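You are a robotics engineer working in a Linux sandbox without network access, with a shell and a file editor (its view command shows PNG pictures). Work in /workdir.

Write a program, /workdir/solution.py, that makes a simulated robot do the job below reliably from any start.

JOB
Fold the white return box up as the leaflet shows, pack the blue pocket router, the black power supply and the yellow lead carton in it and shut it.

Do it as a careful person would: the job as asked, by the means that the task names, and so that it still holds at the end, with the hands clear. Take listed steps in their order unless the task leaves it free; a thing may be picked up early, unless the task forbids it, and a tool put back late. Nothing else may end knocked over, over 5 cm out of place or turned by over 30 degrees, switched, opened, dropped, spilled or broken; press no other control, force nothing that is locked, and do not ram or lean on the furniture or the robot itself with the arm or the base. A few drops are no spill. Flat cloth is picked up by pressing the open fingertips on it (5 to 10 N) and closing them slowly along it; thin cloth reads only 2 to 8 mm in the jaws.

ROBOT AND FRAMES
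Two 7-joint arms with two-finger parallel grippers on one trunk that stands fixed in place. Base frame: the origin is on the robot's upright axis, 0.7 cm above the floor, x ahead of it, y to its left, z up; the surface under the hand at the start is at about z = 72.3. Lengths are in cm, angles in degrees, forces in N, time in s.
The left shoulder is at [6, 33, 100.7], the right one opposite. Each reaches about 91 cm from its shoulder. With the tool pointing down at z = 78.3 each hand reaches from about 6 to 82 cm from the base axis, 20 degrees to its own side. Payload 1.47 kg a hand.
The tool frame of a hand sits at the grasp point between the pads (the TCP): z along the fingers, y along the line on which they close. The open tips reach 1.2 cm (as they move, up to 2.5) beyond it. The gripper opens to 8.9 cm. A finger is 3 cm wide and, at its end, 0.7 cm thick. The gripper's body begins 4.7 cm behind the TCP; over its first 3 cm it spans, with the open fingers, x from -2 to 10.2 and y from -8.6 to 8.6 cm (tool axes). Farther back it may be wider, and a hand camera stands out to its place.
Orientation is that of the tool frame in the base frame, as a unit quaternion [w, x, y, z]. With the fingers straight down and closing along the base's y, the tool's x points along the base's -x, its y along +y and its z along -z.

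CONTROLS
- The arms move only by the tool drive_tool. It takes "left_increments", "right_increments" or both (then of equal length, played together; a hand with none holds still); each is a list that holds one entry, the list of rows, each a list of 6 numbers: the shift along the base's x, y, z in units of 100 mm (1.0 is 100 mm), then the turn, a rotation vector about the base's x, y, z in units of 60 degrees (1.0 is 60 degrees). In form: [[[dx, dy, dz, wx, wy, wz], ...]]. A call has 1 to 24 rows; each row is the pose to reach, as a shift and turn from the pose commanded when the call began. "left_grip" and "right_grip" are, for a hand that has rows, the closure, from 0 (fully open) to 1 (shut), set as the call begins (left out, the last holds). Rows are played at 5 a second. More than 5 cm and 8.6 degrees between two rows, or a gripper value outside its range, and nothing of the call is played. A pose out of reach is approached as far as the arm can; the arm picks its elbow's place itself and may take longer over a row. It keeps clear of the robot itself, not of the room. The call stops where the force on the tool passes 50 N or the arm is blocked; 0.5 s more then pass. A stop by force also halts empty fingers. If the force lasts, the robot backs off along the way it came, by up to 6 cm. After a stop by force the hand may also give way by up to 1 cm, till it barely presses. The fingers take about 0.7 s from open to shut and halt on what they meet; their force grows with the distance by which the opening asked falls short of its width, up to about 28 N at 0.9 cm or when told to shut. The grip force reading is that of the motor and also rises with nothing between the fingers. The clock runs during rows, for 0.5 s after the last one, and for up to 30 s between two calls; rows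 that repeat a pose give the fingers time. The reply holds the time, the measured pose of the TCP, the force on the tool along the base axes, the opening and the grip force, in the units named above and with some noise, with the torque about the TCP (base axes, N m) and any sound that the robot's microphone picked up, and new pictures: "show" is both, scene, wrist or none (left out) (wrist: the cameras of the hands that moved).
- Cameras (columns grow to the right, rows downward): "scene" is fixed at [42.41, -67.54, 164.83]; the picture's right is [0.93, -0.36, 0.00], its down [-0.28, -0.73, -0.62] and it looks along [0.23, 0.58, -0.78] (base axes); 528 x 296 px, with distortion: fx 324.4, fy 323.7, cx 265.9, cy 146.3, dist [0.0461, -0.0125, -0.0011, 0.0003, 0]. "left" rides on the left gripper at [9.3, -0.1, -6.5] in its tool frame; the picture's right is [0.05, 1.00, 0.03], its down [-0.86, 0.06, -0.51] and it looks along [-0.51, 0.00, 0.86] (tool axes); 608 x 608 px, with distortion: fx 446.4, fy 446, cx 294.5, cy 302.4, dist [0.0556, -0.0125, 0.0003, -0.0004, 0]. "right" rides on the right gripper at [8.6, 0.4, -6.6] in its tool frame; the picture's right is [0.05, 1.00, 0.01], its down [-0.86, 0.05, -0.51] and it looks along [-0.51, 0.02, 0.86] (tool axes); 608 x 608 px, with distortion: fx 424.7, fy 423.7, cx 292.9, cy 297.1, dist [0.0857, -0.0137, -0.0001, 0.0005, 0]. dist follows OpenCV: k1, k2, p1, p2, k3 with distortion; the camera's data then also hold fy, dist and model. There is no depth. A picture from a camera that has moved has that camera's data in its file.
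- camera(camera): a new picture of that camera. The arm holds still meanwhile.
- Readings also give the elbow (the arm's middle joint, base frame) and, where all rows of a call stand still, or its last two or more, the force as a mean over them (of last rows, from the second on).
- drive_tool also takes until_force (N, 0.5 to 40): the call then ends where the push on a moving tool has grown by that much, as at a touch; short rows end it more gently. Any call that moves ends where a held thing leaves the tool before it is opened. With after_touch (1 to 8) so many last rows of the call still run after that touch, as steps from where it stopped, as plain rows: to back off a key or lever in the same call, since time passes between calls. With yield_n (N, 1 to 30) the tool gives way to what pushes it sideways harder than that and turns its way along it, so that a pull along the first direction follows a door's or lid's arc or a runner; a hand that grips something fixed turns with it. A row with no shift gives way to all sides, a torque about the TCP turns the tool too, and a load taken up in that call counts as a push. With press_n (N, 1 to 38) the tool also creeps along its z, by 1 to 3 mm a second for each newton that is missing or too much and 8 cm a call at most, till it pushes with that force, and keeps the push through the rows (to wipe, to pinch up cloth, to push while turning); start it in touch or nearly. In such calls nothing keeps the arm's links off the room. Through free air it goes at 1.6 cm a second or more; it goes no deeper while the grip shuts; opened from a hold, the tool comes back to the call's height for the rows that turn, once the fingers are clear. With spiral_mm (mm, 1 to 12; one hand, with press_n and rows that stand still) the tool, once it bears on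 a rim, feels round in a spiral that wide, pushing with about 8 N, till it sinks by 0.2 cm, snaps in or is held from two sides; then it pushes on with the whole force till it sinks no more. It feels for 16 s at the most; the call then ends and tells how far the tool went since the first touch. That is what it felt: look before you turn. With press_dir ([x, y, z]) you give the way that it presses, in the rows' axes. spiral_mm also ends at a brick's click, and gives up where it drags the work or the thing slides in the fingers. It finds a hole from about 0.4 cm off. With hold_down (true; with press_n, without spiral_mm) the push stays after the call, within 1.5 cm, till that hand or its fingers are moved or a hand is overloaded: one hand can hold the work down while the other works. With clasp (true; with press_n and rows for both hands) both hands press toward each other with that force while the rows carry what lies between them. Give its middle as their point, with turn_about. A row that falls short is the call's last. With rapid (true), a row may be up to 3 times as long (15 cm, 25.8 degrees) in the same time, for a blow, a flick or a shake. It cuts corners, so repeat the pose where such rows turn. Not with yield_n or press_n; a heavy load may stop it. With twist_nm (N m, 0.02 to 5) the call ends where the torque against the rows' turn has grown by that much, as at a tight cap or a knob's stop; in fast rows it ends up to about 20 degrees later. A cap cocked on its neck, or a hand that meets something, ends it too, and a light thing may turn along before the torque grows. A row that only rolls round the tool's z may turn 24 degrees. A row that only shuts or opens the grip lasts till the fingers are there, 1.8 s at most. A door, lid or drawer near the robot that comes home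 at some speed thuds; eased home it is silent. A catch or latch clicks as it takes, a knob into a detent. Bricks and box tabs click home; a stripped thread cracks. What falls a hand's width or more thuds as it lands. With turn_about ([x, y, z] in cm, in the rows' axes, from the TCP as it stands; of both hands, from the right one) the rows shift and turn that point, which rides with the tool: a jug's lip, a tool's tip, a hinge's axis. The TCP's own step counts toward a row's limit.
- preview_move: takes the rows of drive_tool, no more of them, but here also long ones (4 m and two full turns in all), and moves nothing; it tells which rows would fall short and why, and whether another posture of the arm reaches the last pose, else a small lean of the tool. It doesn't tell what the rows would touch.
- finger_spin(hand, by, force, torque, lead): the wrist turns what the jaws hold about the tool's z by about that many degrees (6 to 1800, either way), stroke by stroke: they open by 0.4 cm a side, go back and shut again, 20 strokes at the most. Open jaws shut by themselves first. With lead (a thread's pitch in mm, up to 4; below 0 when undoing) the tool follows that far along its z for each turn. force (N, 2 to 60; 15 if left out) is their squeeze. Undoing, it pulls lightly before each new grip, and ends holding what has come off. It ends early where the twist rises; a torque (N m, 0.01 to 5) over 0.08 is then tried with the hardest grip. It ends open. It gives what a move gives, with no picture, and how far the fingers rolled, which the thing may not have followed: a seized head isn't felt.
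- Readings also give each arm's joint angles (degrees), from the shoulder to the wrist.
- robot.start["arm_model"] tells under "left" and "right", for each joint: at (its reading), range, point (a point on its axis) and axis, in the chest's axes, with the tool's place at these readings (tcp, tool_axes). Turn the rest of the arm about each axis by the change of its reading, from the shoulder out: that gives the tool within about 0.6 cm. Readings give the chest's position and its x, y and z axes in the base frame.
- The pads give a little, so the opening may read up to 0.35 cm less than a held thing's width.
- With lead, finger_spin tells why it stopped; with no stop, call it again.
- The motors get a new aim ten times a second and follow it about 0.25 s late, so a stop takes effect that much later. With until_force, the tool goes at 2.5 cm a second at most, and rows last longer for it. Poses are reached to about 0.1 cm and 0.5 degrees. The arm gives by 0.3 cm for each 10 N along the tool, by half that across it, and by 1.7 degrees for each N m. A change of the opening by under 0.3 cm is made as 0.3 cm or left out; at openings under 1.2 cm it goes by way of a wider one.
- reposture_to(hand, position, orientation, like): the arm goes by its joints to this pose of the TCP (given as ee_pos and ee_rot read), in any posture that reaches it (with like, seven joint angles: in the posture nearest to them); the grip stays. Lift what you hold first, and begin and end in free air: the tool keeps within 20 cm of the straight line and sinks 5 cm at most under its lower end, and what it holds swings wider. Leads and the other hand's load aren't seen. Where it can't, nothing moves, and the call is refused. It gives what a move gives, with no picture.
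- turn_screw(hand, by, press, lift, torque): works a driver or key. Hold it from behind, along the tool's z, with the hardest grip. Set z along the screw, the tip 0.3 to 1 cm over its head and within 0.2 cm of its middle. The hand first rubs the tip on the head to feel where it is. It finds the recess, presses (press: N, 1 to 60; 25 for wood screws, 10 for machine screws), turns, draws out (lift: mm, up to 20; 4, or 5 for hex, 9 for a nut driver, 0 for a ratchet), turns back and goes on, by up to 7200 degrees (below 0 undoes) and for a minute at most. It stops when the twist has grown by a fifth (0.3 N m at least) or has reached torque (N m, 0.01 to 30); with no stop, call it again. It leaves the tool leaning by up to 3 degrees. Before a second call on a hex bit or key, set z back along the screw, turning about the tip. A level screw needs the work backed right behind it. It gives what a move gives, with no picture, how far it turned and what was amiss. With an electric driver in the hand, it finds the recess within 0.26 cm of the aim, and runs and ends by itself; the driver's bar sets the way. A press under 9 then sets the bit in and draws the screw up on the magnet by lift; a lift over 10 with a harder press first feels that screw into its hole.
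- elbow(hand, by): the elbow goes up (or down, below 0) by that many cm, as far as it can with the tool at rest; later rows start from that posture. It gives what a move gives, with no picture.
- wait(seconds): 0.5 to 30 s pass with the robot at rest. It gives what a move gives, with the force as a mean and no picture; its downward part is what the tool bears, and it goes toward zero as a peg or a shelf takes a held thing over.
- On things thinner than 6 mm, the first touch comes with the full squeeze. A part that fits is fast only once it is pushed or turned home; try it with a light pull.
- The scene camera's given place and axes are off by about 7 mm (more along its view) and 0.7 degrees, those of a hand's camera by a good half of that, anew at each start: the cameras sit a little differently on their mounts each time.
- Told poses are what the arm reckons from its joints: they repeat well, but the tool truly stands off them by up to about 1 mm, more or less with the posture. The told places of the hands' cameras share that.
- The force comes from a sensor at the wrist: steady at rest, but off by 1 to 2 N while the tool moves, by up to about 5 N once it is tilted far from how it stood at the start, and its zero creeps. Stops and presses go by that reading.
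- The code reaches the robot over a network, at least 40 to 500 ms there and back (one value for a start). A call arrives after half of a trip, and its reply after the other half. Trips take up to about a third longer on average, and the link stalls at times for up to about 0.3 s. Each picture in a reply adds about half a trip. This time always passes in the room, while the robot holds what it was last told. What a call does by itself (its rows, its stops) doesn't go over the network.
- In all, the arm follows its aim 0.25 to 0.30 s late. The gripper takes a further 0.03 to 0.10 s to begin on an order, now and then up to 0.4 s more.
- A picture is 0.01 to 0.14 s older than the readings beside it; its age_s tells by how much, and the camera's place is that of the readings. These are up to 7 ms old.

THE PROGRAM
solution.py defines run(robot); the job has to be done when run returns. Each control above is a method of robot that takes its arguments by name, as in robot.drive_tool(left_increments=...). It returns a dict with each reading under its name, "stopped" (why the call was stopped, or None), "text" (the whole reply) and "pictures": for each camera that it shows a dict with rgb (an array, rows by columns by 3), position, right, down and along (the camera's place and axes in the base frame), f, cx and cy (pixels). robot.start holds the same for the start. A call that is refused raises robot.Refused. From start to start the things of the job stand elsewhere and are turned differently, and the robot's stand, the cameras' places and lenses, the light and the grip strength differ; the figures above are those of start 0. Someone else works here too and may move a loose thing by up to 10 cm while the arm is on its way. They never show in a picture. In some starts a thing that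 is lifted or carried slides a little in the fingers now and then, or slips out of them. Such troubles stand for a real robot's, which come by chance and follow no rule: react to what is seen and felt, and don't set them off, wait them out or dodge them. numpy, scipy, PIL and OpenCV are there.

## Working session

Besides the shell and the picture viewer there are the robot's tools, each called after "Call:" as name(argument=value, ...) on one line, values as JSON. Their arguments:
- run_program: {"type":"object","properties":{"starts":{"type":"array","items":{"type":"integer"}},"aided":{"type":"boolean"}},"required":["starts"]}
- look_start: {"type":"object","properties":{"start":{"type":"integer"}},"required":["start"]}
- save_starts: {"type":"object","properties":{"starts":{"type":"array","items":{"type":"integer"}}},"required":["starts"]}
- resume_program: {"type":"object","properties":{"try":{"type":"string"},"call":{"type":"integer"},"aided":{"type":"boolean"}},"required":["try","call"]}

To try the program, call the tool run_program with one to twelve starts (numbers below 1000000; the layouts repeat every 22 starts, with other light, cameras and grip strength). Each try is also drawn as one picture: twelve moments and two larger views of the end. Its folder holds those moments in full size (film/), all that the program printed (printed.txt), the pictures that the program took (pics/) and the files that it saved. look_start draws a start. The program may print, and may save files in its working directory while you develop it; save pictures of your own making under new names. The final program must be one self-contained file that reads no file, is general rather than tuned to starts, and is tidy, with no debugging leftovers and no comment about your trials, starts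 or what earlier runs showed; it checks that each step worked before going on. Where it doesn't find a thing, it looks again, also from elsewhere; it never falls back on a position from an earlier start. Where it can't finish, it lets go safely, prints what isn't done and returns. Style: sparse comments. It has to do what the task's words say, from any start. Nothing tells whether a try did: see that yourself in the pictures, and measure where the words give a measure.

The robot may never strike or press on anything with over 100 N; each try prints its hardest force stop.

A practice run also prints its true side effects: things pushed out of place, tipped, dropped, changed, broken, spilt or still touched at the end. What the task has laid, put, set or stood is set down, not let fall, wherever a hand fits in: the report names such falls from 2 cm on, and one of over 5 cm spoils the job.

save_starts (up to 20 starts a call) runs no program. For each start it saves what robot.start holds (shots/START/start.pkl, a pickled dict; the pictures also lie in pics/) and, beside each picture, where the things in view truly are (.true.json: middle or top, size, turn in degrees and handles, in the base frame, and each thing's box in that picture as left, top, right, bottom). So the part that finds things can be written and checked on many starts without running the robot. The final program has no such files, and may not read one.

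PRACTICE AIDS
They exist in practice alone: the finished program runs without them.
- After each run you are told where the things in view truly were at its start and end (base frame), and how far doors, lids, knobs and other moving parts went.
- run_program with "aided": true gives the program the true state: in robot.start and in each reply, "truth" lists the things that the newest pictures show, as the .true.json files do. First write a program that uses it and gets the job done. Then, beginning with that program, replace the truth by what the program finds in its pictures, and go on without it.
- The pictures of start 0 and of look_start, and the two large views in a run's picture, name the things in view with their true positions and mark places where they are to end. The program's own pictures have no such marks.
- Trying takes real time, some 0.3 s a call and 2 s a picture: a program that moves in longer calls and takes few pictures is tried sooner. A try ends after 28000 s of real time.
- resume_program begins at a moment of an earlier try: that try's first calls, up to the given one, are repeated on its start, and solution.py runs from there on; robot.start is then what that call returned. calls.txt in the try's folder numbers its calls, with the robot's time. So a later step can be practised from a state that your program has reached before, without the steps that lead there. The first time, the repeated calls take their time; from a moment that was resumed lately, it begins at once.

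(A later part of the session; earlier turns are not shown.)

```bash
cd /workdir && cat pack.py
```

```text
OVERVIEWS = (55, 30), (45, 42), (60, 16), (38, 24)
TABLE_GRID = np.arange(15, 105.), np.arange(-70, 71.)


def closure(opening):
    return 1 - opening / 8.9


def tip_length(opening):
    return np.sqrt(5.5 ** 2 - (opening / 2 - .9) ** 2) - 3


class Packer(Folder):
    def __init__(self, robot):
        super().__init__(robot)
        self.things = things_to_pack()
        self.room = None

    def notice(self, thing, views, around=None):
        found = [spot_thing(view, self.white[view.name], thing, self.edge, around) for view in views]
        best = max(filter(None, found), key=lambda match: match[0], default=None)
        if best:
            _, thing.at, thing.yaw, thing.size = best
        return bool(best)

    def overview(self, x, y):
        for h in SIDE:
            self.rise(h, 18)
        self.hands.move({h: [(vec(x, s * y, self.box['z'] + 35), down(0, 180, 28))] for h, s in SIDE.items()}, grip=1, rest=2)
        return [self.view(h) for h in SIDE]

    def search(self, thing):
        if not any(self.notice(thing, self.overview(*place)) for place in OVERVIEWS):
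            raise Failed(f'the {thing.name} was not found')

    def find_things(self, views):
        """Finds the three things, and maps how far each place on the table is from anything else that stands there."""
        views = views[2:] + self.overview(*OVERVIEWS[0]) + self.overview(*OVERVIEWS[1])
        points = grid(*TABLE_GRID, self.box['z'])
        free = np.any([wood_seen(view, self.white[view.name], points, self.edge) for view in views], 0) | (self.depth(points) < 2)
        for panel in PANELS.values():
            free |= within(panel[3], self.box.from_base(points), 2)
        for thing in self.things:
            if not self.notice(thing, views):
                self.search(thing)
            free |= np.linalg.norm(points - thing.at, axis=-1) < 8
        free = cv2.morphologyEx(np.uint8(free), cv2.MORPH_CLOSE, np.ones((3, 3)))
        self.room = cv2.distanceTransform(free, cv2.DIST_L2, 5)

    def room_at(self, point):
        return self.room[tuple(int(np.clip(round(p - axis[0]), 0, len(axis) - 1)) for p, axis in zip(point, TABLE_GRID))]

    def hand_for(self, point):
        return max(SIDE, key=lambda h: self.spare(h, point))

    def over_lid(self, points, margin):
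        u, v, _ = self.box.from_base(points).T
        return self.box['back'] > 10 and np.any((abs(u) < 10 + margin) & (v > 15 - margin) & (v < 28 + margin))

    def camera_for(self, h, point, yaw):
        """The better of the two ways to turn the hand, for the wrist's range and for the camera's room."""
        bearing = heading(point - self.hands.arm[h].shoulder)

        def cost(azimuth):
            camera, roll = point + 10 * rot(Z, azimuth) @ X, abs(wrap(azimuth - bearing))
            return 100 * (roll > 160) + 30 * self.over_lid(camera, 4) - 3 * min(self.room_at(camera), 6) + roll / 60

        return min((yaw, yaw + 180), key=cost)

    def travel(self, h, pose, grip):
        """Takes an empty hand over the box to a pose, with the other hand out of its way."""
        other = 'left' if h == 'right' else 'right'
        height = 18 if self.box['back'] > 10 else 9
        for hand in SIDE:
            self.rise(hand, height)
        aside = vec(46, 34 * SIDE[other], self.box['z'] + 28), down(50 * SIDE[other])
        if norm(self.hands.aim[other][0] - aside[0]) > 1:
            self.hands.move({other: [aside]})
        above = np.maximum(pose[0], (-np.inf, -np.inf, self.box['z'] + height + TIP))
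        self.hands.move({h: [(above, pose[1]), pose]}, grip=grip, rest=2)

    def seen_in_place(self, h, thing):
        at, yaw = thing.at, thing.yaw
        if not self.notice(thing, [self.view(h)], at):
            self.search(thing)
            return False
        return norm(thing.at - at) < 2.5 and abs(wrap(thing.yaw - yaw, 180)) < 15

    def pull_closer(self, h, thing):
        """Hooks the shut fingers, leaning, behind a thing that is too far off for an upright grip."""
        arm = self.hands.arm[h]
        radial = rot(Z, heading(thing.at - arm.shoulder)) @ X

        def hook():
            k = max(range(4), key=lambda k: rot(Z, thing.yaw + 90 * k) @ X @ radial)
            away = rot(Z, thing.yaw + 90 * k) @ X
            tip = thing.at + (thing.size[k % 2] / 2 + 3.3) * away + .9 * Z
            for lean in range(10, 46, 2):
                turn = down(self.camera_for(h, thing.at, heading(away) + 90), heading(-radial), lean)
                if arm.spare_reach((tip - turn @ END + 6 * Z, turn)) > 1:
                    break
            return tip - turn @ END, turn, away

        position, turn, away = hook()
        self.travel(h, (position + 12 * Z - 8 * radial, turn), 1)
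        if self.seen_in_place(h, thing):
            position, turn, away = hook()
            pull = (2.5 - self.spare(h, thing.at)) / (away @ radial)
            self.hands.move({h: [(position + 5 * Z, turn)]}, rest=1)
            if not self.hands.move({h: [(position, turn)]}, step=.5, until_force=5):
                self.hands.move({h: [(position - (pull + 1.6) * away, turn)]}, step=.5, until_force=12)
                thing.at = thing.at - pull * away
            self.hands.move({h: [(self.hands.aim[h][0] + away + 8 * Z, turn)]})

    def squeeze(self, h, width):
        """Shuts the jaws step by step until something halts them."""
        for opening in np.arange(width + .5, width - 1.5, -.35):
            self.hands.move({h: [self.hands.aim[h]]}, grip=closure(opening), rest=2)
            if self.hands.opening(h) > opening + .15 and self.hands.last[h + '_gripper_force'] > 12:
                return self.hands.opening(h) < width + 1
        return False

    def pick(self, thing):
        for _ in range(10):
            h = self.hand_for(thing.at)
            if self.spare(h, thing.at) < .8:
                self.pull_closer(h, thing)
                continue
            camera = self.camera_for(h, thing.at, thing.yaw)
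            radial = rot(Z, heading(thing.at - self.hands.arm[h].shoulder)) @ X
            above = thing.at + 13 * Z
            self.travel(h, (above - max(1 - self.spare(h, above), 0) * radial, down(camera)), 0)
            if not self.seen_in_place(h, thing):
                continue
            turn, width = down(camera + wrap(thing.yaw - camera, 180)), thing.size[1]
            grasp = thing.at + (.6 + tip_length(width)) * Z
            self.hands.move({h: [(grasp + 3.2 * Z, turn)]}, grip=closure(width + 2.2), step=3, rest=1)
            if not self.hands.move({h: [(grasp, turn)]}, step=.4, until_force=4) and self.squeeze(h, width):
                return h
            self.hands.move({h: [self.hands.aim[h]]}, grip=closure(self.hands.opening(h) + 1.5), rest=2)
        raise Failed(f'the {thing.name} could not be picked up')

    def put(self, h, thing, place, camera, height):
        """Carries a gripped thing at this height and sets it down."""
        start, turn = self.hands.aim[h]
        end, final = place + (start[2] - thing.at[2]) * Z, down(camera)
        self.hands.move({h: [(start + height * Z, turn), (end + height * Z, final), (end + min(height, 6.5) * Z, final)]}, step=2.5, rest=1)
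        if not self.hands.move({h: [(end + .8 * Z, final)]}, step=.5, until_force=3):
            self.hands.move({h: [(end - .4 * Z, final)]}, step=.12, until_force=2)
        thing.at, thing.yaw = vec(*place[:2], self.box['z']), camera
        self.hands.move({h: [self.hands.aim[h]]}, grip=closure(self.hands.opening(h) + 1), rest=3)
        self.rise(h, 8, 1.5)

    def in_the_way(self, points, goal):
        u, v, _ = goal.from_base(points).T
        if np.any(((abs(u) < 21) & (abs(v - 7.7) < 27.7)) | ((abs(u) < 6) & (abs(v - 7) < 32))):
            return True
        return any(np.any(np.all(abs(box.from_base(points)[:, :2] - (0, 7)) < (16, 26.5), 1)) for box in self.drag_path(goal)[1:])

    def parking_place(self, h, thing, goal):
        shape = 1.25 * (thing.outline() - thing.at)
        places = grid(np.arange(28, 76., 1.5), SIDE[h] * np.arange(10, 53., 1.5), self.box['z']).reshape(-1, 3)
        for place in sorted(places, key=lambda p: norm(p - thing.at)):
            if (self.depth(place) > 7 and self.room_at(place) > 9 and 4 < self.spare(h, place) < 42
                    and all(norm(place - other.at) > 11 for other in self.things if other is not thing)
                    and not self.in_the_way(place + shape, goal)):
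                return place
        raise Failed(f'there is no room to put the {thing.name} aside')

    def clear_table(self, goal, far_ones=False):
        for thing in sorted(self.things, key=lambda thing: -abs(thing.at[1])):
            if self.in_the_way(thing.outline(), goal) or (far_ones and self.spare(self.hand_for(thing.at), thing.at) < 1.5):
                h = self.pick(thing)
                place = self.parking_place(h, thing, goal)
                self.put(h, thing, place, self.camera_for(h, place, thing.yaw), 3.3)
        self.hands.move({h: [self.hands.aim[h]] for h in SIDE}, grip=1)

    def lay_out(self):
        goal = self.working_place()
        self.clear_table(goal)
        for _ in range(6):
            self.look()
            if max(norm(self.box.to_base(v * Y) - goal.to_base(v * Y)) for v in (-10, 25)) < .9:
                break
            self.drag(goal)
        self.clear_table(self.box, True)
        self.look()

    def pack(self, thing):
        h = self.pick(thing)
        place = self.box.to_base((*thing.slot, CARD))
        camera = heading(self.box.frame()[1] @ (X if thing.across else -Y))
        self.put(h, thing, place, camera, 15 if self.over_lid(np.linspace(thing.at, place, 20), 9) else 6.5)

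    def pack_all(self):
        for thing in self.things:
            self.pack(thing)
        for h in SIDE:
            self.rise(h, 18)
        self.hands.move({h: [self.hands.aim[h]] for h in SIDE}, grip=1)
        self.look()


def run(robot):
    job = Packer(robot)
    job.find_things(job.survey())
    job.lay_out()
    for s in (1, -1):
        job.fold_side(s)
    job.fold_ears()
    job.fold_front()
    job.raise_back()
    job.fold_lid_edges()
    job.pack_all()
    job.shut_lid()
```

```bash
cd /workdir && cat vision.py
```

```text
def mirrored(half):
    return half + [(-u, v) for u, v in reversed(half)]


def box_panels():
    """The flat blank as name: (parent, point on the crease, way out from it, outline)."""
    panels = {
        'base': (None, (0, 8.15), (0, -1), mirrored([(10.15, -8.15), (10.15, 8.15)])),
        'front': ('base', (0, -8.15), (0, -1), mirrored([(10.3, -12.85), (10.3, -8.15)])),
        'top': ('front', (0, -12.85), (0, -1), mirrored([(9.85, -13.55), (9.85, -12.85)])),
        'inner': ('top', (0, -13.55), (0, -1), mirrored([(9.85, -18.05), (9.85, -13.55)])),
        'back': (None, (0, 8.15), (0, 1), mirrored([(10.15, 8.15), (10.15, 12.85)])),
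        'lid': ('back', (0, 12.85), (0, 1), mirrored([(9.7, 12.85), (9.7, 28.15)])),
        'flap': ('lid', (0, 28.15), (0, 1), mirrored([(9.15, 28.15), (8., 32.)]))}
    for s in (1, -1):
        for name, parent, crease, out, outline in (
                ('side', 'base', (10.15, 0), (1, 0), [(10.15, -7.7), (14.85, -7.7), (14.85, 7.85), (10.15, 7.85)]),
                ('front ear', ('side', s), (0, -7.7), (0, -1),
                 [(10.45, -13.87), (13.6, -13.87), (14.66, -11.9), (14.66, -7.7), (10.45, -7.7)]),
                ('back ear', ('side', s), (0, 7.85), (0, 1),
                 [(10.45, 7.85), (14.66, 7.85), (14.66, 11.3), (13.6, 13.2), (10.45, 13.2)]),
                ('wing', 'lid', (9.7, 0), (1, 0),
                 [(9.7, 13.4), (10.45, 13.5), (11.3, 14.1), (12.05, 14.9), (12.85, 16.2), (13.6, 17.7), (13.6, 26.), (9.7, 27.5)]),
                ('tab', 'inner', (0, -18.05), (0, -1), [(4.2, -18.35), (7., -18.35), (7.3, -18.05), (3.9, -18.05)])):
            panels[name, s] = parent, (s * crease[0], crease[1]), (s * out[0], out[1]), [(s * u, v) for u, v in outline[::s]]
    return {name: (parent, vec(*crease, .15), vec(*out, 0), np.array([(u, v, .15) for u, v in outline]))
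            for name, (parent, crease, out, outline) in panels.items()}


PANELS = box_panels()


def edge_points(outline, spacing=.5):
    """Points along a flat outline, with the outward direction at each."""
    points, outward = [], []
    for a, b in zip(outline, np.roll(outline, -1, 0)):
        n = int(norm(b - a) / spacing)
        for t in (np.arange(n) + .5) / max(n, 1):
            points.append(a + t * (b - a))
            outward.append(np.cross(b - a, Z) / norm(b - a))
    return np.array(points), np.array(outward)


def within(outline, points, margin=0.):
    """Which points lie in a convex, anticlockwise outline."""
    d = (np.roll(outline, -1, 0) - outline)[:, :2]
    n = d[:, ::-1] * [1, -1] / np.linalg.norm(d, axis=1)[:, None]
    return (points[..., :2] @ n.T - (outline[:, :2] * n).sum(1) < margin).all(-1)


EDGES = [edge_points(panel[3]) for panel in PANELS.values()]
EDGE_PANEL = np.concatenate([np.full(len(e[0]), i) for i, e in enumerate(EDGES)])
EDGE_POINT, EDGE_OUT = (np.concatenate(part) for part in zip(*EDGES))


def on_crease(name, points):
    creases = [(crease, out) for other, (parent, crease, out, _) in PANELS.items() if name in (other, parent)]
    return np.any([abs((points - crease) @ out) < .01 for crease, out in creases], 0)


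EDGE_CUT = ~np.concatenate([on_crease(name, e[0]) for name, e in zip(PANELS, EDGES)])


class Box(dict):
    """Place (x, y, z, yaw) and crease angles. Its frame has u away from the robot and v toward the lid."""

    def __missing__(self, key):
        return 0.

    def changed(self, values):
        return Box({**self, **values})

    def frame(self):
        c, s = cs(self['yaw'])
        m = np.sign(s) or 1
        return vec(self['x'], self['y'], self['z']), np.array([[m * s, c, 0], [-m * c, s, 0], [0, 0, 1]])

    def to_base(self, p):
        origin, axes = self.frame()
        return origin + np.asarray(p, float) @ axes.T

    def from_base(self, p):
        origin, axes = self.frame()
        return (p - origin) @ axes

    def placements(self):
        placed = {None: self.frame()}
        for name, (parent, crease, out, _) in PANELS.items():
            t, R = placed[parent]
            if self[name]:
                Q = rot((out[1], -out[0], 0), self[name])
                t, R = t + R @ (crease - Q @ crease), R @ Q
            placed[name] = t, R
        return tuple(np.array(part) for part in zip(*[placed[name] for name in PANELS]))

    def first_hit(self, eye, points):
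        """Where each ray from the eye first meets the card, as a share of the way to its point."""
        first = np.full(len(points), np.inf)
        for t, R, panel in zip(*self.placements(), PANELS.values()):
            e, d = (eye - t) @ R, (points - eye) @ R
            share = (.15 + .15 * np.sign(e[2] - .15) - e[2]) / np.where(abs(d[:, 2]) < 1e-9, 1e-9, d[:, 2])
            hit = (share > 0) & within(panel[3], e + share[:, None] * d, .02)
            first = np.minimum(first, np.where(hit, share, np.inf))
        return first


class View:
    """One picture. Its mount holds the correction of that camera's place and turn, shared by all its views."""

    def __init__(self, name, picture, mount, pose=None, opening=0.):
        self.name, self.data, self.mount = name, picture, mount
        self.axes = np.array([picture['right'], picture['down'], picture['along']]).T
        self.rgb = cv2.GaussianBlur(picture['rgb'].astype('f4'), (0, 0), .8) + 4
        self.light = self.rgb @ np.float32([.1, .2, .7])
        self.clear = np.zeros(self.light.shape, 'f4')
        self.clear[3:-3, 3:-3] = 1
        if pose is not None:
            self.hide_fingers(pose, opening / 2)

    def hide_fingers(self, pose, gap):
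        slabs = [(2.7, gap - .3, gap + 1.6, 1.9), (-1.2, gap - .3, gap + 2., 2.),
                 (-2.4, gap - 2, gap + 4.5, 2.4), (-4.7, -.1, gap + 7, 2.6)]
        for s in (1, -1):
            for pair in zip(slabs, slabs[1:]):
                corners = [(x, s * y, z) for z, y0, y1, half in pair for y in (y0, y1) for x in (half, -half)]
                pixels = self.project(pose[0] + np.array(corners) @ pose[1].T)
                cv2.fillConvexPoly(self.clear, cv2.convexHull(np.int32(pixels)), 0)

    def eye(self):
        return self.data['position'] + self.axes @ self.mount[:3]

    def turned_axes(self):
        return self.axes @ from_rotvec(np.radians(self.mount[3:]))

    def project(self, points):
        c = self.data
        d = (points - self.eye()) @ self.turned_axes()
        x, y = (d[..., i] / np.maximum(d[..., 2], .1) for i in (0, 1))
        r2 = np.minimum(x * x + y * y, 2)
        k1, k2, p1, p2, k3 = c.get('dist', np.zeros(5))
        g = 1 + r2 * (k1 + r2 * (k2 + r2 * k3))
        return np.stack([c['f'] * (x * g + 2 * p1 * x * y + p2 * (r2 + 2 * x * x)) + c['cx'],
                         c.get('fy', c['f']) * (y * g + p1 * (r2 + 2 * y * y) + 2 * p2 * x * y) + c['cy']], -1)

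    def sample(self, image, pixels):
        pixels = np.clip(pixels, -9, 9999).astype('f4')
        return cv2.remap(image, pixels[..., 0], pixels[..., 1], cv2.INTER_LINEAR, borderMode=cv2.BORDER_REPLICATE)

    def plan(self, points):
        """The colours on a grid of points, and where they can be seen."""
        pixels = self.project(points)
        return self.sample(self.rgb, pixels), self.sample(self.clear, pixels) > .99

    def find_edges(self, image, pixels, normals, reach):
        """Where the image falls most steeply along each normal, and by what share of its level."""
        steps = np.arange(-int(reach.max()) - 2, int(reach.max()) + 3)
        lines = pixels[:, None] + steps[:, None] * normals[:, None]
        profile = self.sample(image, lines)
        fall = profile[:, :-2] - profile[:, 2:]
        off = abs(steps[1:-1]) / reach[:, None]
        clear = ((self.sample(self.clear, lines)[:, 1:-1] > .99) | (off > 1)).all(1)
        rows, best = np.arange(len(fall)), np.clip(np.argmax(fall * (1 - .5 * off ** 2) * (off <= 1), 1), 1, fall.shape[1] - 2)
        a, b, c = (fall[rows, best + k] for k in (-1, 0, 1))
        shift = steps[1:-1][best] + np.clip(.5 * (c - a) / np.maximum(2 * b - a - c, 1e-6), -1, 1)
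        return pixels + shift[:, None] * normals, b / profile[rows, best] * ((b >= a) & (b >= c)), clear


def grid(xs, ys, z):
    return np.stack(np.broadcast_arrays(xs[:, None], ys[None], z), -1)


def slopes(views, points, feature, scale):
    """The mean over the views of a feature's gradient on the table, with strong and faint edges made alike."""
    total, count = 0, 0
    for view in views:
        rgb, seen = view.plan(points)
        seen = cv2.erode(np.uint8(seen), np.ones((5, 5)))[..., None]
        g = np.stack(np.gradient(cv2.GaussianBlur(feature(np.log(rgb)), (0, 0), .8)), -1)
        size = np.linalg.norm(g, axis=-1, keepdims=True)
        total, count = total + seen * g * size / (size ** 2 + scale ** 2), count + seen
    return np.float32(total / np.maximum(count, 1))


def search_blank(views, z):
    """The flat blank's rough place: where its outline best meets edges from light to dark."""
    xs, ys = np.arange(0, 112, .5), np.arange(-80, 80, .5)
    field = cv2.GaussianBlur(slopes(views, grid(xs, ys, z + .3), lambda c: c[..., 2], .06), (0, 0), 2)[::2, ::2]
    outer = ~np.any([within(panel[3], EDGE_POINT + 1.2 * EDGE_OUT, .3) for panel in PANELS.values()], 0)
    points, outward = EDGE_POINT[outer][::2] - 7 * Y, EDGE_OUT[outer][::2]
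    best = -np.inf, None
    for yaw in np.arange(-178.5, 180, 3):
        R = rot(Z, yaw - 90)
        score = -sum(field[30 + i:82 + i, 30 + j:130 + j] @ n[:2]
                     for (i, j, _), n in zip(np.int32(np.round(points @ R.T)), np.float32(outward @ R.T)))
        i, j = np.unravel_index(score.argmax(), score.shape)
        if score[i, j] > best[0]:
            x, y, _ = vec(30 + i, j - 50, 0) - 7 * R @ Y
            best = score[i, j], Box(x=x, y=y, z=z, yaw=yaw)
    return best[1]


def match_outline(box, view, reach):
    """Pairs the box's outline, and the dark cut edges of its raised panels, with edges in the picture."""
    t, R = (part[EDGE_PANEL] for part in box.placements())
    eye = view.eye()
    facing = np.einsum('ni,ni->n', eye - t, R[:, :, 2]) - .15
    local = EDGE_POINT + .15 * np.sign(facing)[:, None] * Z
    points, out = t + np.einsum('nij,nj->ni', R, local), np.einsum('nij,nj->ni', R, EDGE_OUT)
    distance = np.linalg.norm(points - eye, axis=1)
    along = np.cross(R[:, :, 2], out)
    across = np.cross(along, points - eye)
    across *= (np.sign(np.einsum('ni,ni->n', across, out)) / np.linalg.norm(across, axis=1))[:, None]
    use = (abs(facing) / distance > .1) & (box.first_hit(eye, points) > 1 - .4 / distance)
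    outline = np.all([np.isinf(box.first_hit(eye, points + beyond * across)) for beyond in (.3, .7)], 0)
    end_on = np.einsum('ni,ni->n', eye - points, out) / distance > .5
    use &= outline | (EDGE_CUT & end_on & (points[:, 2] > box['z'] + 1.5))
    pixels = view.project(points)
    use &= view.sample(view.clear, pixels[None])[0] > .99
    if not use.any():
        return None
    pixels, points = pixels[use], points[use]
    normals = (view.project(points + .1 * along[use]) - pixels)[:, ::-1] * [1, -1]
    sense = np.sign(((view.project(points + .1 * across[use]) - pixels) * normals).sum(1))
    normals *= (sense / np.linalg.norm(normals, axis=1))[:, None]
    found, strength, clear = view.find_edges(view.light, pixels, normals, np.maximum(3, reach * view.data['f'] / distance[use]))
    return dict(panel=EDGE_PANEL[use][clear], local=local[use][clear], found=found[clear], normals=normals[clear],
                weight=np.clip(strength[clear] / .06 - .5, 0, 1))


def misfit(box, view, match):
    t, R = (part[match['panel']] for part in box.placements())
    return ((view.project(t + np.einsum('nij,nj->ni', R, match['local'])) - match['found']) * match['normals']).sum(1)


def robust_step(residuals, x, weight, spread, scale):
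    """One Gauss-Newton step that discounts outliers; spread tells how far each unknown may be from zero."""
    r = residuals(x)
    J = np.array([(residuals(x + d) - r) / .01 for d in np.eye(len(x)) * .01]).T
    step = np.zeros(len(x))
    for _ in range(5):
        w = weight / (1 + ((r + J @ step) / scale) ** 2) ** 2 / (2 * scale) ** 2
        step = -np.linalg.solve(J.T @ (w[:, None] * J) + np.diag(spread ** -2.), J.T @ (w * r) + x / spread ** 2)
    return x + step


def fit_box(box, views, free, reaches=(1.5, 1., .6, .4, .25), calibrate=False):
    """Fits the free values (name: spread) to the views. Also gives the share of the outline that was found."""
    mounts = list({view.name: view.mount for view in views}.values()) if calibrate else []
    spread = np.array(list(free.values()) + [.4] * 6 * len(mounts))
    x = np.concatenate([np.zeros(len(free))] + mounts)

    def apply(x):
        for mount, values in zip(mounts, x[len(free):].reshape(-1, 6)):
            mount[:] = values
        return box.changed({name: box[name] + d for name, d in zip(free, x)})

    def residuals(x):
        now = apply(x)
        return np.concatenate([misfit(now, view, match) for view, match in matches])

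    for reach in reaches:
        matches = [(view, match_outline(apply(x), view, reach)) for view in views]
        matches = [(view, match) for view, match in matches if match]
        if sum(len(match['panel']) for _, match in matches) < 30:
            return box, 0.
        weight = np.concatenate([match['weight'] for _, match in matches])
        x = robust_step(residuals, x, weight, spread, max(1.5, 8 * reach))
    return apply(x), float(np.mean((abs(residuals(x)) < 2) * weight))


def support(box, views, reach=.35):
    """How well the views bear a box out: edges found, less edges missed."""
    matches = [match_outline(box, view, reach) for view in views]
    return sum((match['weight'] - .6).sum() for match in matches if match)


def likeliest(box, views, options):
    return max((box.changed(option) for option in options), key=lambda other: support(other, views))


def find_table_edge(views, z):
    """The table's near edge, where the dull floor gives way to wood: a point on it and the way in."""
    xs, ys = np.arange(5, 75, .4), np.arange(-60, 60, .4)
    field = slopes(views, grid(xs, ys, z), lambda c: c[..., 0] - c[..., 2], .04)[..., 0]
    starts, slants = np.arange(18, 60, .2), np.arange(-.3, .3, .004)
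    rows = np.clip(np.round((starts[:, None, None] + slants[:, None] * ys - xs[0]) / .4), 0, len(xs) - 1).astype(int)
    score = field[rows, np.arange(len(ys))].sum(-1)
    i, j = np.unravel_index(score.argmax(), score.shape)
    return vec(starts[i], 0, z), vec(1, -slants[j], 0) / np.hypot(1, slants[j])


class Thing:
    """A thing to pack: its rough size, how like it a colour is (as logs), and its place in the box."""

    def __init__(self, name, length, width, likeness, least, slot, across):
        self.name, self.usual, self.likeness, self.least = name, vec(length, width), likeness, least
        self.slot, self.across = slot, across
        self.at, self.yaw, self.size = None, 0., self.usual

    def outline(self):
        corners = np.array([(a, b, 0) for a in (-.5, 0, .5) for b in (-.5, 0, .5)]) * (*self.size, 0)
        return self.at + corners @ rot(Z, self.yaw).T


def things_to_pack():
    return [Thing('blue pocket router', 8.2, 5.6, lambda c: c[..., 2] - c[..., 0], .25, (-4.5, .3), False),
            Thing('black power supply', 5.6, 4., lambda c: -c.max(-1) - .5 * abs(c[..., 2] - c[..., 0]), .45, (3.8, -2.5), True),
            Thing('yellow lead carton', 9., 4.5, lambda c: 1.3 * c[..., 1] - c[..., 2], .25, (3.8, 3.1), True)]


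def spot_thing(view, white, thing, edge, around=None):
    """The best match for a thing in one view, as (merit, place, yaw, size), or None."""
    step, (corner, inward) = .2, edge
    z = corner[2] + 1.1
    middle, half = ((58, 0), (40, 72)) if around is None else (around, (20, 20))
    points = grid(*[np.arange(m - h, m + h, step) for m, h in zip(middle, half)], z)
    rgb, seen = view.plan(points)
    usable = seen & ((points - corner) @ inward > -1.5)
    like = cv2.morphologyEx(np.float32(thing.likeness(np.log(rgb / white))), cv2.MORPH_CLOSE, np.ones((3, 3)))
    disc = cv2.getStructuringElement(cv2.MORPH_ELLIPSE, (7, 7))
    best = None
    for level in thing.least + np.arange(-.4, 1., .08):
        mask = cv2.morphologyEx(np.uint8((like > level) & usable), cv2.MORPH_OPEN, np.ones((3, 3)))
        for contour in cv2.findContours(mask, cv2.RETR_LIST, cv2.CHAIN_APPROX_SIMPLE)[0]:
            if not .6 < cv2.contourArea(contour) * step ** 2 / thing.usual.prod() < 2.3:
                continue
            blob = cv2.morphologyEx(cv2.drawContours(0 * mask, [contour], 0, 1, -1), cv2.MORPH_OPEN, disc)
            near = cv2.dilate(blob, disc)
            ring = (cv2.dilate(near, disc, iterations=2) > near) & usable
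            if not blob.any() or not ring.any() or not seen[near > 0].all():
                continue
            inside, outside = np.median(like[blob > 0]), np.median(like[ring])
            centre, size, yaw = cv2.minAreaRect(np.float32(points[blob > 0][:, :2]))
            filled = blob.sum() * step ** 2 / np.prod(np.add(size, step))
            ray = (vec(*centre, z) - view.eye()) @ rot(Z, yaw)
            size = np.add(size, step / 2) - 1.8 * abs(ray[:2] / ray[2])
            if size[0] < size[1]:
                size, yaw = size[::-1], yaw + 90
            error = abs(np.log(np.maximum(size, .1) / thing.usual)).max()
            if inside < thing.least or inside - outside < .18 or filled < .75 or error > .3:
                continue
            merit = filled - error + min(inside - outside, .8) - .5 * abs((level - outside) / (inside - outside) - .45)
            if best is None or merit > best[0]:
                best = merit, vec(*centre, corner[2]), yaw, size
    return best


def wood_seen(view, white, points, edge):
    """Where on a grid this view shows bare table."""
    rgb, seen = view.plan(points)
    warmth = np.log(rgb[..., 0] / white[0]) - np.log(rgb[..., 2] / white[2])
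    depth = (points - edge[0]) @ edge[1]
    sample = seen & (depth > 2) & (depth < 30) & (warmth > .15)
    return seen & (warmth > .55 * np.median(warmth[sample])) if sample.any() else sample


def card_colour(view, box):
    rgb, seen = view.plan(box.to_base(grid(np.arange(-8, 8.), np.arange(-16, 30.), .3)))
    return rgb[seen]
```

```bash
cd /workdir; ls runs | tail -12
```

```text
042_start11
042_start13
042_start16
042_start2
042_start20
042_start21
043_start7
044_start7
045_start7
046_start7
047_start7
048_start7
```

```bash
cd /workdir && ./L 048 calls.log | tail -24 | cut -c1-220; ./L 048 | tail -30 | cut -c1-250; ls runs/040*; cat runs/040*/printed.txt | tail -30 | cut -c1-250
```

```text
366 squeeze:1126 F[13.3 -26.78 .49][-.1 .1 .] g0.41 w5.28 .1 
367 squeeze:1126 F[13.3 -26.78 .49][-.2 .1 .] g0.45 w4.88 .1 
368 squeeze:1126 F[13.3 -26.78 .49][-.2 .1 .] g0.49 w4.55 .1 
369 squeeze:1126 F[13.29 -26.78 .49][-.2 .1 .1] g0.53 w4.36 3.4 
370 squeeze:1126 F[13.3 -26.78 .5][-.3 .1 .2] g0.57 w4.31 13.3 
371 put:1155 F[3.74 2.98 7.29][-.2 .1 -.5] g-1.00 w4.31 12.9 
372 put:1156 F[3.75 3.03 1.62][-. . -.2] g-1.00 w4.31 12.7 
373 put:1157 F[3.81 3.05 .82][-.1 . .1] g-1.00 w4.31 12.7 {stopped: stopped in row 9 (right hand): the force on the tool changed by as much as was asked; the commanded }
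374 put:1159 F[3.82 3.05 .82][-.3 .1 -.] g0.40 w5.32 .2 
375 rise:625 F[3.82 2.96 8.01][-.2 -.2 .1] g-1.00 w5.32 .1 
376 rise:625 F[3.74 2.91 17.98][-.2 -.2 -.6] g-1.00 w5.32 .0 
377 pack_all:1208 F[3.76 2.99 17.97][-.2 .1 -.1] g1.00 w0.0 15.5 B[-4.21 43.39 25.53][.2 .2 .4] g1.00 w0.0 17.1 
378 look:653 F[-.04 -12.06 17.][-.2 -.2 -.3] B[.06 26.97 22.01][. .2 .3] 
381 shut_lid:986 F[-.11 -8.58 5.48][-.4 .1 -.] 
382 shut_lid:987 F[-.02 -8.45 4.76][.7 -2.7 17.] 
383 shut_lid:990 B[-.08 28.66 8.42][.2 .5 .6] 
384 shut_lid:991 B[-.06 26.05 6.99][. .2 .4] 
385 shut_lid:992 B[-.02 20.33 13.59][-. .1 .2] 
386 shut_lid:993 B[-.03 7.6 17.87][.5 .6 .1] 
387 shut_lid:994 B[-.02 -.22 11.75][.1 .5 1.3] 
388 shut_lid:997 F[-.04 -8.44 4.75][1.6 -2.3 16.6] B[-.01 -.85 10.3][.1 -.3 .6] 
389 shut_lid:997 F[-.04 -8.44 4.75][1.6 -2.2 16.7] B[-.02 -1.15 9.61][.5 .6 .1] 
390 shut_lid:997 F[-.03 -8.6 4.79][.1 -4.8 16.1] B[-.04 -1.06 9.75][-3.2 5.9 7.7] 
391 shut_lid:997 F[-. -8.64 4.81][.7 -4.3 16.2] B[-.03 -.99 9.89][-5.8 10.4 13.4] 
212 [-.05 -5.19 .43][-1. 10. -3.] [.03 5.15 .83][. -13. 29.]
214 [. -5.98 .54][-1. 11. -2.] [.03 5.16 .83][. -13. 28.] top 72 inner 108
216 [-.13 -7.84 5.75][-1. -1. .] [.04 5.16 .81][-1. . 31.] top 78 inner 101
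 ! 217 fold_front:916 F[-.29 -7.85 4.95][-4.5 -.6 23.1] B[.04 5.16 .81][-.3 . 29.8] {heard: click, click}
225 fold_front t510 q0.75 (51.7,-9.2,92.0) front 93/89 top 91/88 inner 87/91 side+ 89/90 fear+ 90/90 side- 89/90 fear- 90/90
240 raise_back t544 q0.76 (51.7,-9.2,92.0) flap 20/20 fear+ 98/90 fear- 98/90
254 raise_back t574 q0.70 (51.7,-9.2,92.0) back 31 lid 4/4
261 fold_lid_edges t590 q0.75 (51.6,-9.1,92.0) err[-.06 .05 -.03] base 29 back 0/29 lid 0/1 bear+ 93/93 bear- 85/83
277 fold_lid_edges t624 q0.71 (51.6,-9.1,91.9) err[-.02 . -.03] wing+ 16/19
287 fold_lid_edges t654 q0.77 (51.7,-9.1,92.0) err[-.01 .06 -.03] wing+ 102/103
294 fold_lid_edges t665 q0.78 (51.7,-9.1,92.0) err[-.01 .07 -.03]
304 fold_lid_edges t687 q0.75 (51.6,-9.0,91.9) err[-.02 .15 -.03] base 26 flap 24/21 wing- 98/98
311 fold_lid_edges t699 q0.82 (51.7,-9.0,91.9) err[-. .15 -.03] bear- 82/83
320 fold_lid_edges t714 q0.82 (51.6,-9.0,92.0) err[-.04 .1 -.03] flap 64/64 bear+ 90/93
327 fold_lid_edges t727 q0.78 (51.7,-9.2,92.0) base 0 back 26 lid 3/2
 331 blue True [49.01 -38.37] 162 [8.15 6.] err[-.39 .13] -0
 346 black True [59.63 32.38] 53 [5.29 4.13] err[-.37 -.82] -1
 363 yello True [65.87 -35.45] 104 [8.94 4.74] err[-.13 .25] 0
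380 pack_all t841 q0.78 (51.6,-9.2,92.0)
Traceback (most recent call last):
 File "solution.py", line 1307, in run
 if BLOB in globals(): resumed(restore(Spy(robot),BLOB))
 ~~~~~~~^^^^^^^^^^^^^^^^^^^^^^^^^^
 File "solution.py", line 1317, in resumed
 job.shut_lid()
 ~~~~~~~~~~~~^^
 File "solution.py", line 999, in shut_lid
 raise Failed(the lid jams)
<run_path>.Failed: the lid jams

calls.txt
film
film.png
log.txt
pics
printed.txt
solution.py
```

```bash
cd /workdir && ./L 040 | cut -c1-250 | tail -30; tail -50 runs/040*/solution.py; ls runs/048*/ runs/048*/film runs/048*/pics | head -60
```

```text
== 57 {back wall: 49, front wall: 90, left lid wing: 90, lid: 6, right back ear: 86, right lid wing: 94} (([. , . , .12]), .0, 0)
 [-.12 7.64 17.99] [.26 .51 -.14] .0 t 450.7
== 90 {back wall: 87, left back ear: 89, lid: 12} (([. , . , .22]), .0, 0)
 [-.14 -.23 11.82] [-.39 .65 .52] .0 t 454.7
== 52 {back wall: 90, lid: 51} (([. , . , .22]), .0, 0)
[.96 -2.84 18.72] [-.16 -.79 10.31] [.44 .07 1.39] .0 t 457.0
== 60 {lid: 59} (([. , . , .12]), .0, 0)
[.88 -2.89 18.74] [-.14 -1.15 9.59] [.64 .17 .53] .0 t 459.0
== 65 {lid: 64} (([. , . , .12]), .0, 0)
[.99 -3.93 17.31] [-.14 -1.12 9.71] [-2.79 4.68 5.37] .0 t 461.2
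== 66 {front wall: 89, lid: 64, lid flap: 74} (([. , . , .12]), .0, 0)
[.33 -3.5 19.26] [-.15 -1.21 9.51] [-.73 2.59 3.58] .0 t 463.4
== 67 {lid: 65, lid flap: 89} (([. , . , .12]), .0, 0)
[.74 -2.87 19.71] [-.13 -1.43 9.01] [-.33 2.05 2.28] .0 t 465.4
== 70 {lid: 69, lid flap: 98} (([. , . , .12]), .0, 0)
[1.26 -2.7 20.26] [-.12 -1.65 8.42] [-.08 1.92 2.28] .0 t 467.5
== 74 {lid: 73, lid flap: 101} (([. , . , .12]), .0, 0)
[1.28 -2.71 20.28] [-.13 -1.89 7.74] [.28 1.61 1.98] .0 t 469.5
== 78 {lid: 77} (([. , . , .12]), .0, 0)
[1.36 -2.73 20.25] [-.18 -1.98 7.29] [.36 1.67 2.91] .0 t 471.5
== 81 {lid: 80} (([. , . , .12]), .0, 0)
== {back wall: 88, lid: 83, lid flap: 93} (([-.1 , . , .12]), .0, 0)
 [-.17 -2.23 6.31] [.47 .46 .72] .0 t 477.6
== 86 {lid: 89, lid flap: 90} (([-.1 , . , .12]), .0, 0)
 [-.24 -2.28 5.57] [.67 .27 .59] .0 t 479.9
== 90 {lid: 94, lid flap: 86} (([-.1 , . , .12]), .0, 0)
 [-.19 -2.3 5.39] [-2.1 1.29 5.83] .0 t 482.1
== 92 {lid: 94, lid flap: 85} (([-.1 , . , .12]), .0, 0)
== free {} (([-.1 , .1 , .12]), .0, 0)
== {} (([-.1 , .1 , .12]), .0, 0)
        w.go(F,*[roll(a,p,3.4 if p>110 else 2.6,R,pt,0,4) for a,p in ph],rest=2,step=1); w.st(F); w.look(ph[-1],F)
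    w.go(F,((0,-3,2),R),((0,-4,10),R)); w.look('free',F)

def lidpt(be,la,r,R,pt,T=0,off=0):
    c,s=cs(be); H=V(0,8.15+4.7*c,.15+4.7*s); c,s=cs(be+la)
    return arc(H+off*V(0,-s,c),(0,1,0),be+la,r,R,pt,0,T)

def guard_wp(lean,f=20):
    c,s=cs(lean*.35); return ((0,-8.3,5),ori(-90,-90,lean),(-.2,0,TIP),(0,f*s,-f*c))
def guard(w,F):
    p,R,pt,_=guard_wp(30)
    w.go(F,((0,-9,10),R,pt),((0,-8.4,5.6),R,pt),grip=1)
    w.go(F,(p,R,pt),guard_wp(30),step=.4,rest=2); w.st(F,'guard')
def lidface(be,la,r,R,T=0):
    c,s=cs(be+la); n=R.T@V(0,-s,c)
    return lidpt(be,la,r,R,(0,0,TIP),T,-1.5*abs(n[0])-.47*abs(n[1]))
def back(w):
    F,B=w.Fh,w.Bh; R=ori(90,90,-1); pt=V(-1.5,0,TIP); d=Y; Hf=(0,28.15,.15)
    Hf=lift(w,B,Hf,d,3.8,R,pt,top=45); w.go(B,arc(Hf,d,15,4.6,R,pt)); w.look('preset',B)
    w.release(); w.go(F,((0,-3,9),ori(-90,-90,15))); w.hold(F,0,-3,f=15,lean=15); w.set(true_frame(w.look()))
    H=(0,8.15,.15)
    w.go(B,((0,32.6,.45),ori(90,90,5),pt),((0,31.8,.45),ori(90,90,5),pt,(0,-2,0)),step=.3,rest=2); w.st(B,'under')
    for A in (((3,8,.6,3),(5,18,.6,3),(8,30,.6,3)),((11,40,.8,2),(14,40,1.4,2),(18,38,2,2),(22,35,2.5,2),(30,33,3,2))):
        w.go(B,*[arc(H,d,a,23.6,ori(90,90,l),pt-k*Z,N,1) for a,l,k,N in A],rest=2); w.st(B); w.look(A[-1],B)
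    R=ori(90,90,30)
    w.go(B,*[arc(H,Y,a,23.5,R,pt-3*Z,2,1) for a in range(35,60,5)],rest=2); w.st(B); w.look('58',B)
    w.go(B,*[lidface(a,10,17-(a-50)*.1,R,1) for a in range(50,93,6)],rest=2); w.st(B); w.look('90')
    w.go(B,*[lidface(a,0,14,R) for a in range(95,69,-8)],lidface(65,0,22,R),lidface(50,0,23,R),lidface(35,0,24,R),lidface(30,0,27,R)); w.look('rest')
def shut(w,a0):
    F,B=w.Fh,w.Bh; H=(0,8.15,.15)
    R=ori(90,90,33); pt=(-1.5,0,TIP-2)
    w.go(B,((0,35,24),R),arc(H,Y,a0,27,R,pt),arc(H,Y,a0,23,R,pt),grip=1)
    w.go(B,arc(H,Y,a0,20.15,R,pt,2),step=.5)
    w.go(B,*[arc(H,Y,a,20.05,R,pt,2,1) for a in range(a0,58,5)],rest=2); w.st(B); w.look('57')
    w.go(B,*[lidface(a,8,13,R,1) for a in range(54,91,6)],rest=2); w.st(B); w.look('90')
    w.go(B,*[lidface(90,a,13-a*.04,R,1) for a in range(16,53,6)],rest=2); w.st(B); w.look('52')
    for a,l in ((60,30),(65,30),(66,20),(67,12),(70,6),(74,6),(78,6),(81,6)):
        w.go2([guard_wp(l)],[lidface(90,a,10.5,R,1)],rest=2,step=1); w.st(B,w.F(F)); w.look(a)
        if np.linalg.norm(w.F(B))>15: return
    R6=ori(-90,-90,6)
    w.go(F,((0,-8.5,5.4),R6),((0,-11,5.6),R6),((0,-15,10),R6),step=1); w.look()
    for a,T in ((86,2),(90,3),(92,6)):
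        w.go(B,lidface(90,a,10.5,R,T),rest=2,step=.4); w.st(B); w.look(a)
    w.r.wait(seconds=20)
    w.go(B,((0,-2,10),R),((0,6,22),R),step=1); w.look('free'); w.r.wait(seconds=30); w.look()
def run(robot):
    w=Work(robot,Frame([54.6,-10.1,72.78],0)); F,B=w.Fh,w.Bh
    q=w.pose(F,(3,18,.27),ori(-90,-90,20),(1.5,0,TIP))
    for f in ((0,0,-32),(13,0,-32),(-13,0,-32)): log(f,push(w.b,F,q,f)[0]-q[0])
    w.set(true_frame(w.look())); guard(w,F); shut(w,28)
runs/048_start7/:
calls.log
calls.txt
film
film.png
log.txt
looks.pkl
pics
printed.txt
solution.py

runs/048_start7/film:
00_398s.png
01_420s.png
02_468s.png
03_496s.png
04_524s.png
05_583s.png
06_615s.png
07_683s.png
08_720s.png
09_759s.png
10_842s.png
11_867s.png

runs/048_start7/pics:
204_right.json
204_right.png
220_left.json
220_left.png
221_right.json
221_right.png
229_right.json
229_right.png
231_right.json
231_right.png
233_right.json
233_right.png
237_right.json
237_right.png
239_right.json
239_right.png
241_right.json
241_right.png
243_right.json
243_right.png
245_right.json
245_right.png
247_right.json
247_right.png
249_right.json
249_right.png
251_right.json
251_right.png
254_right.json
254_right.png
256_right.json
256_right.png
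259_right.json
259_right.png
```

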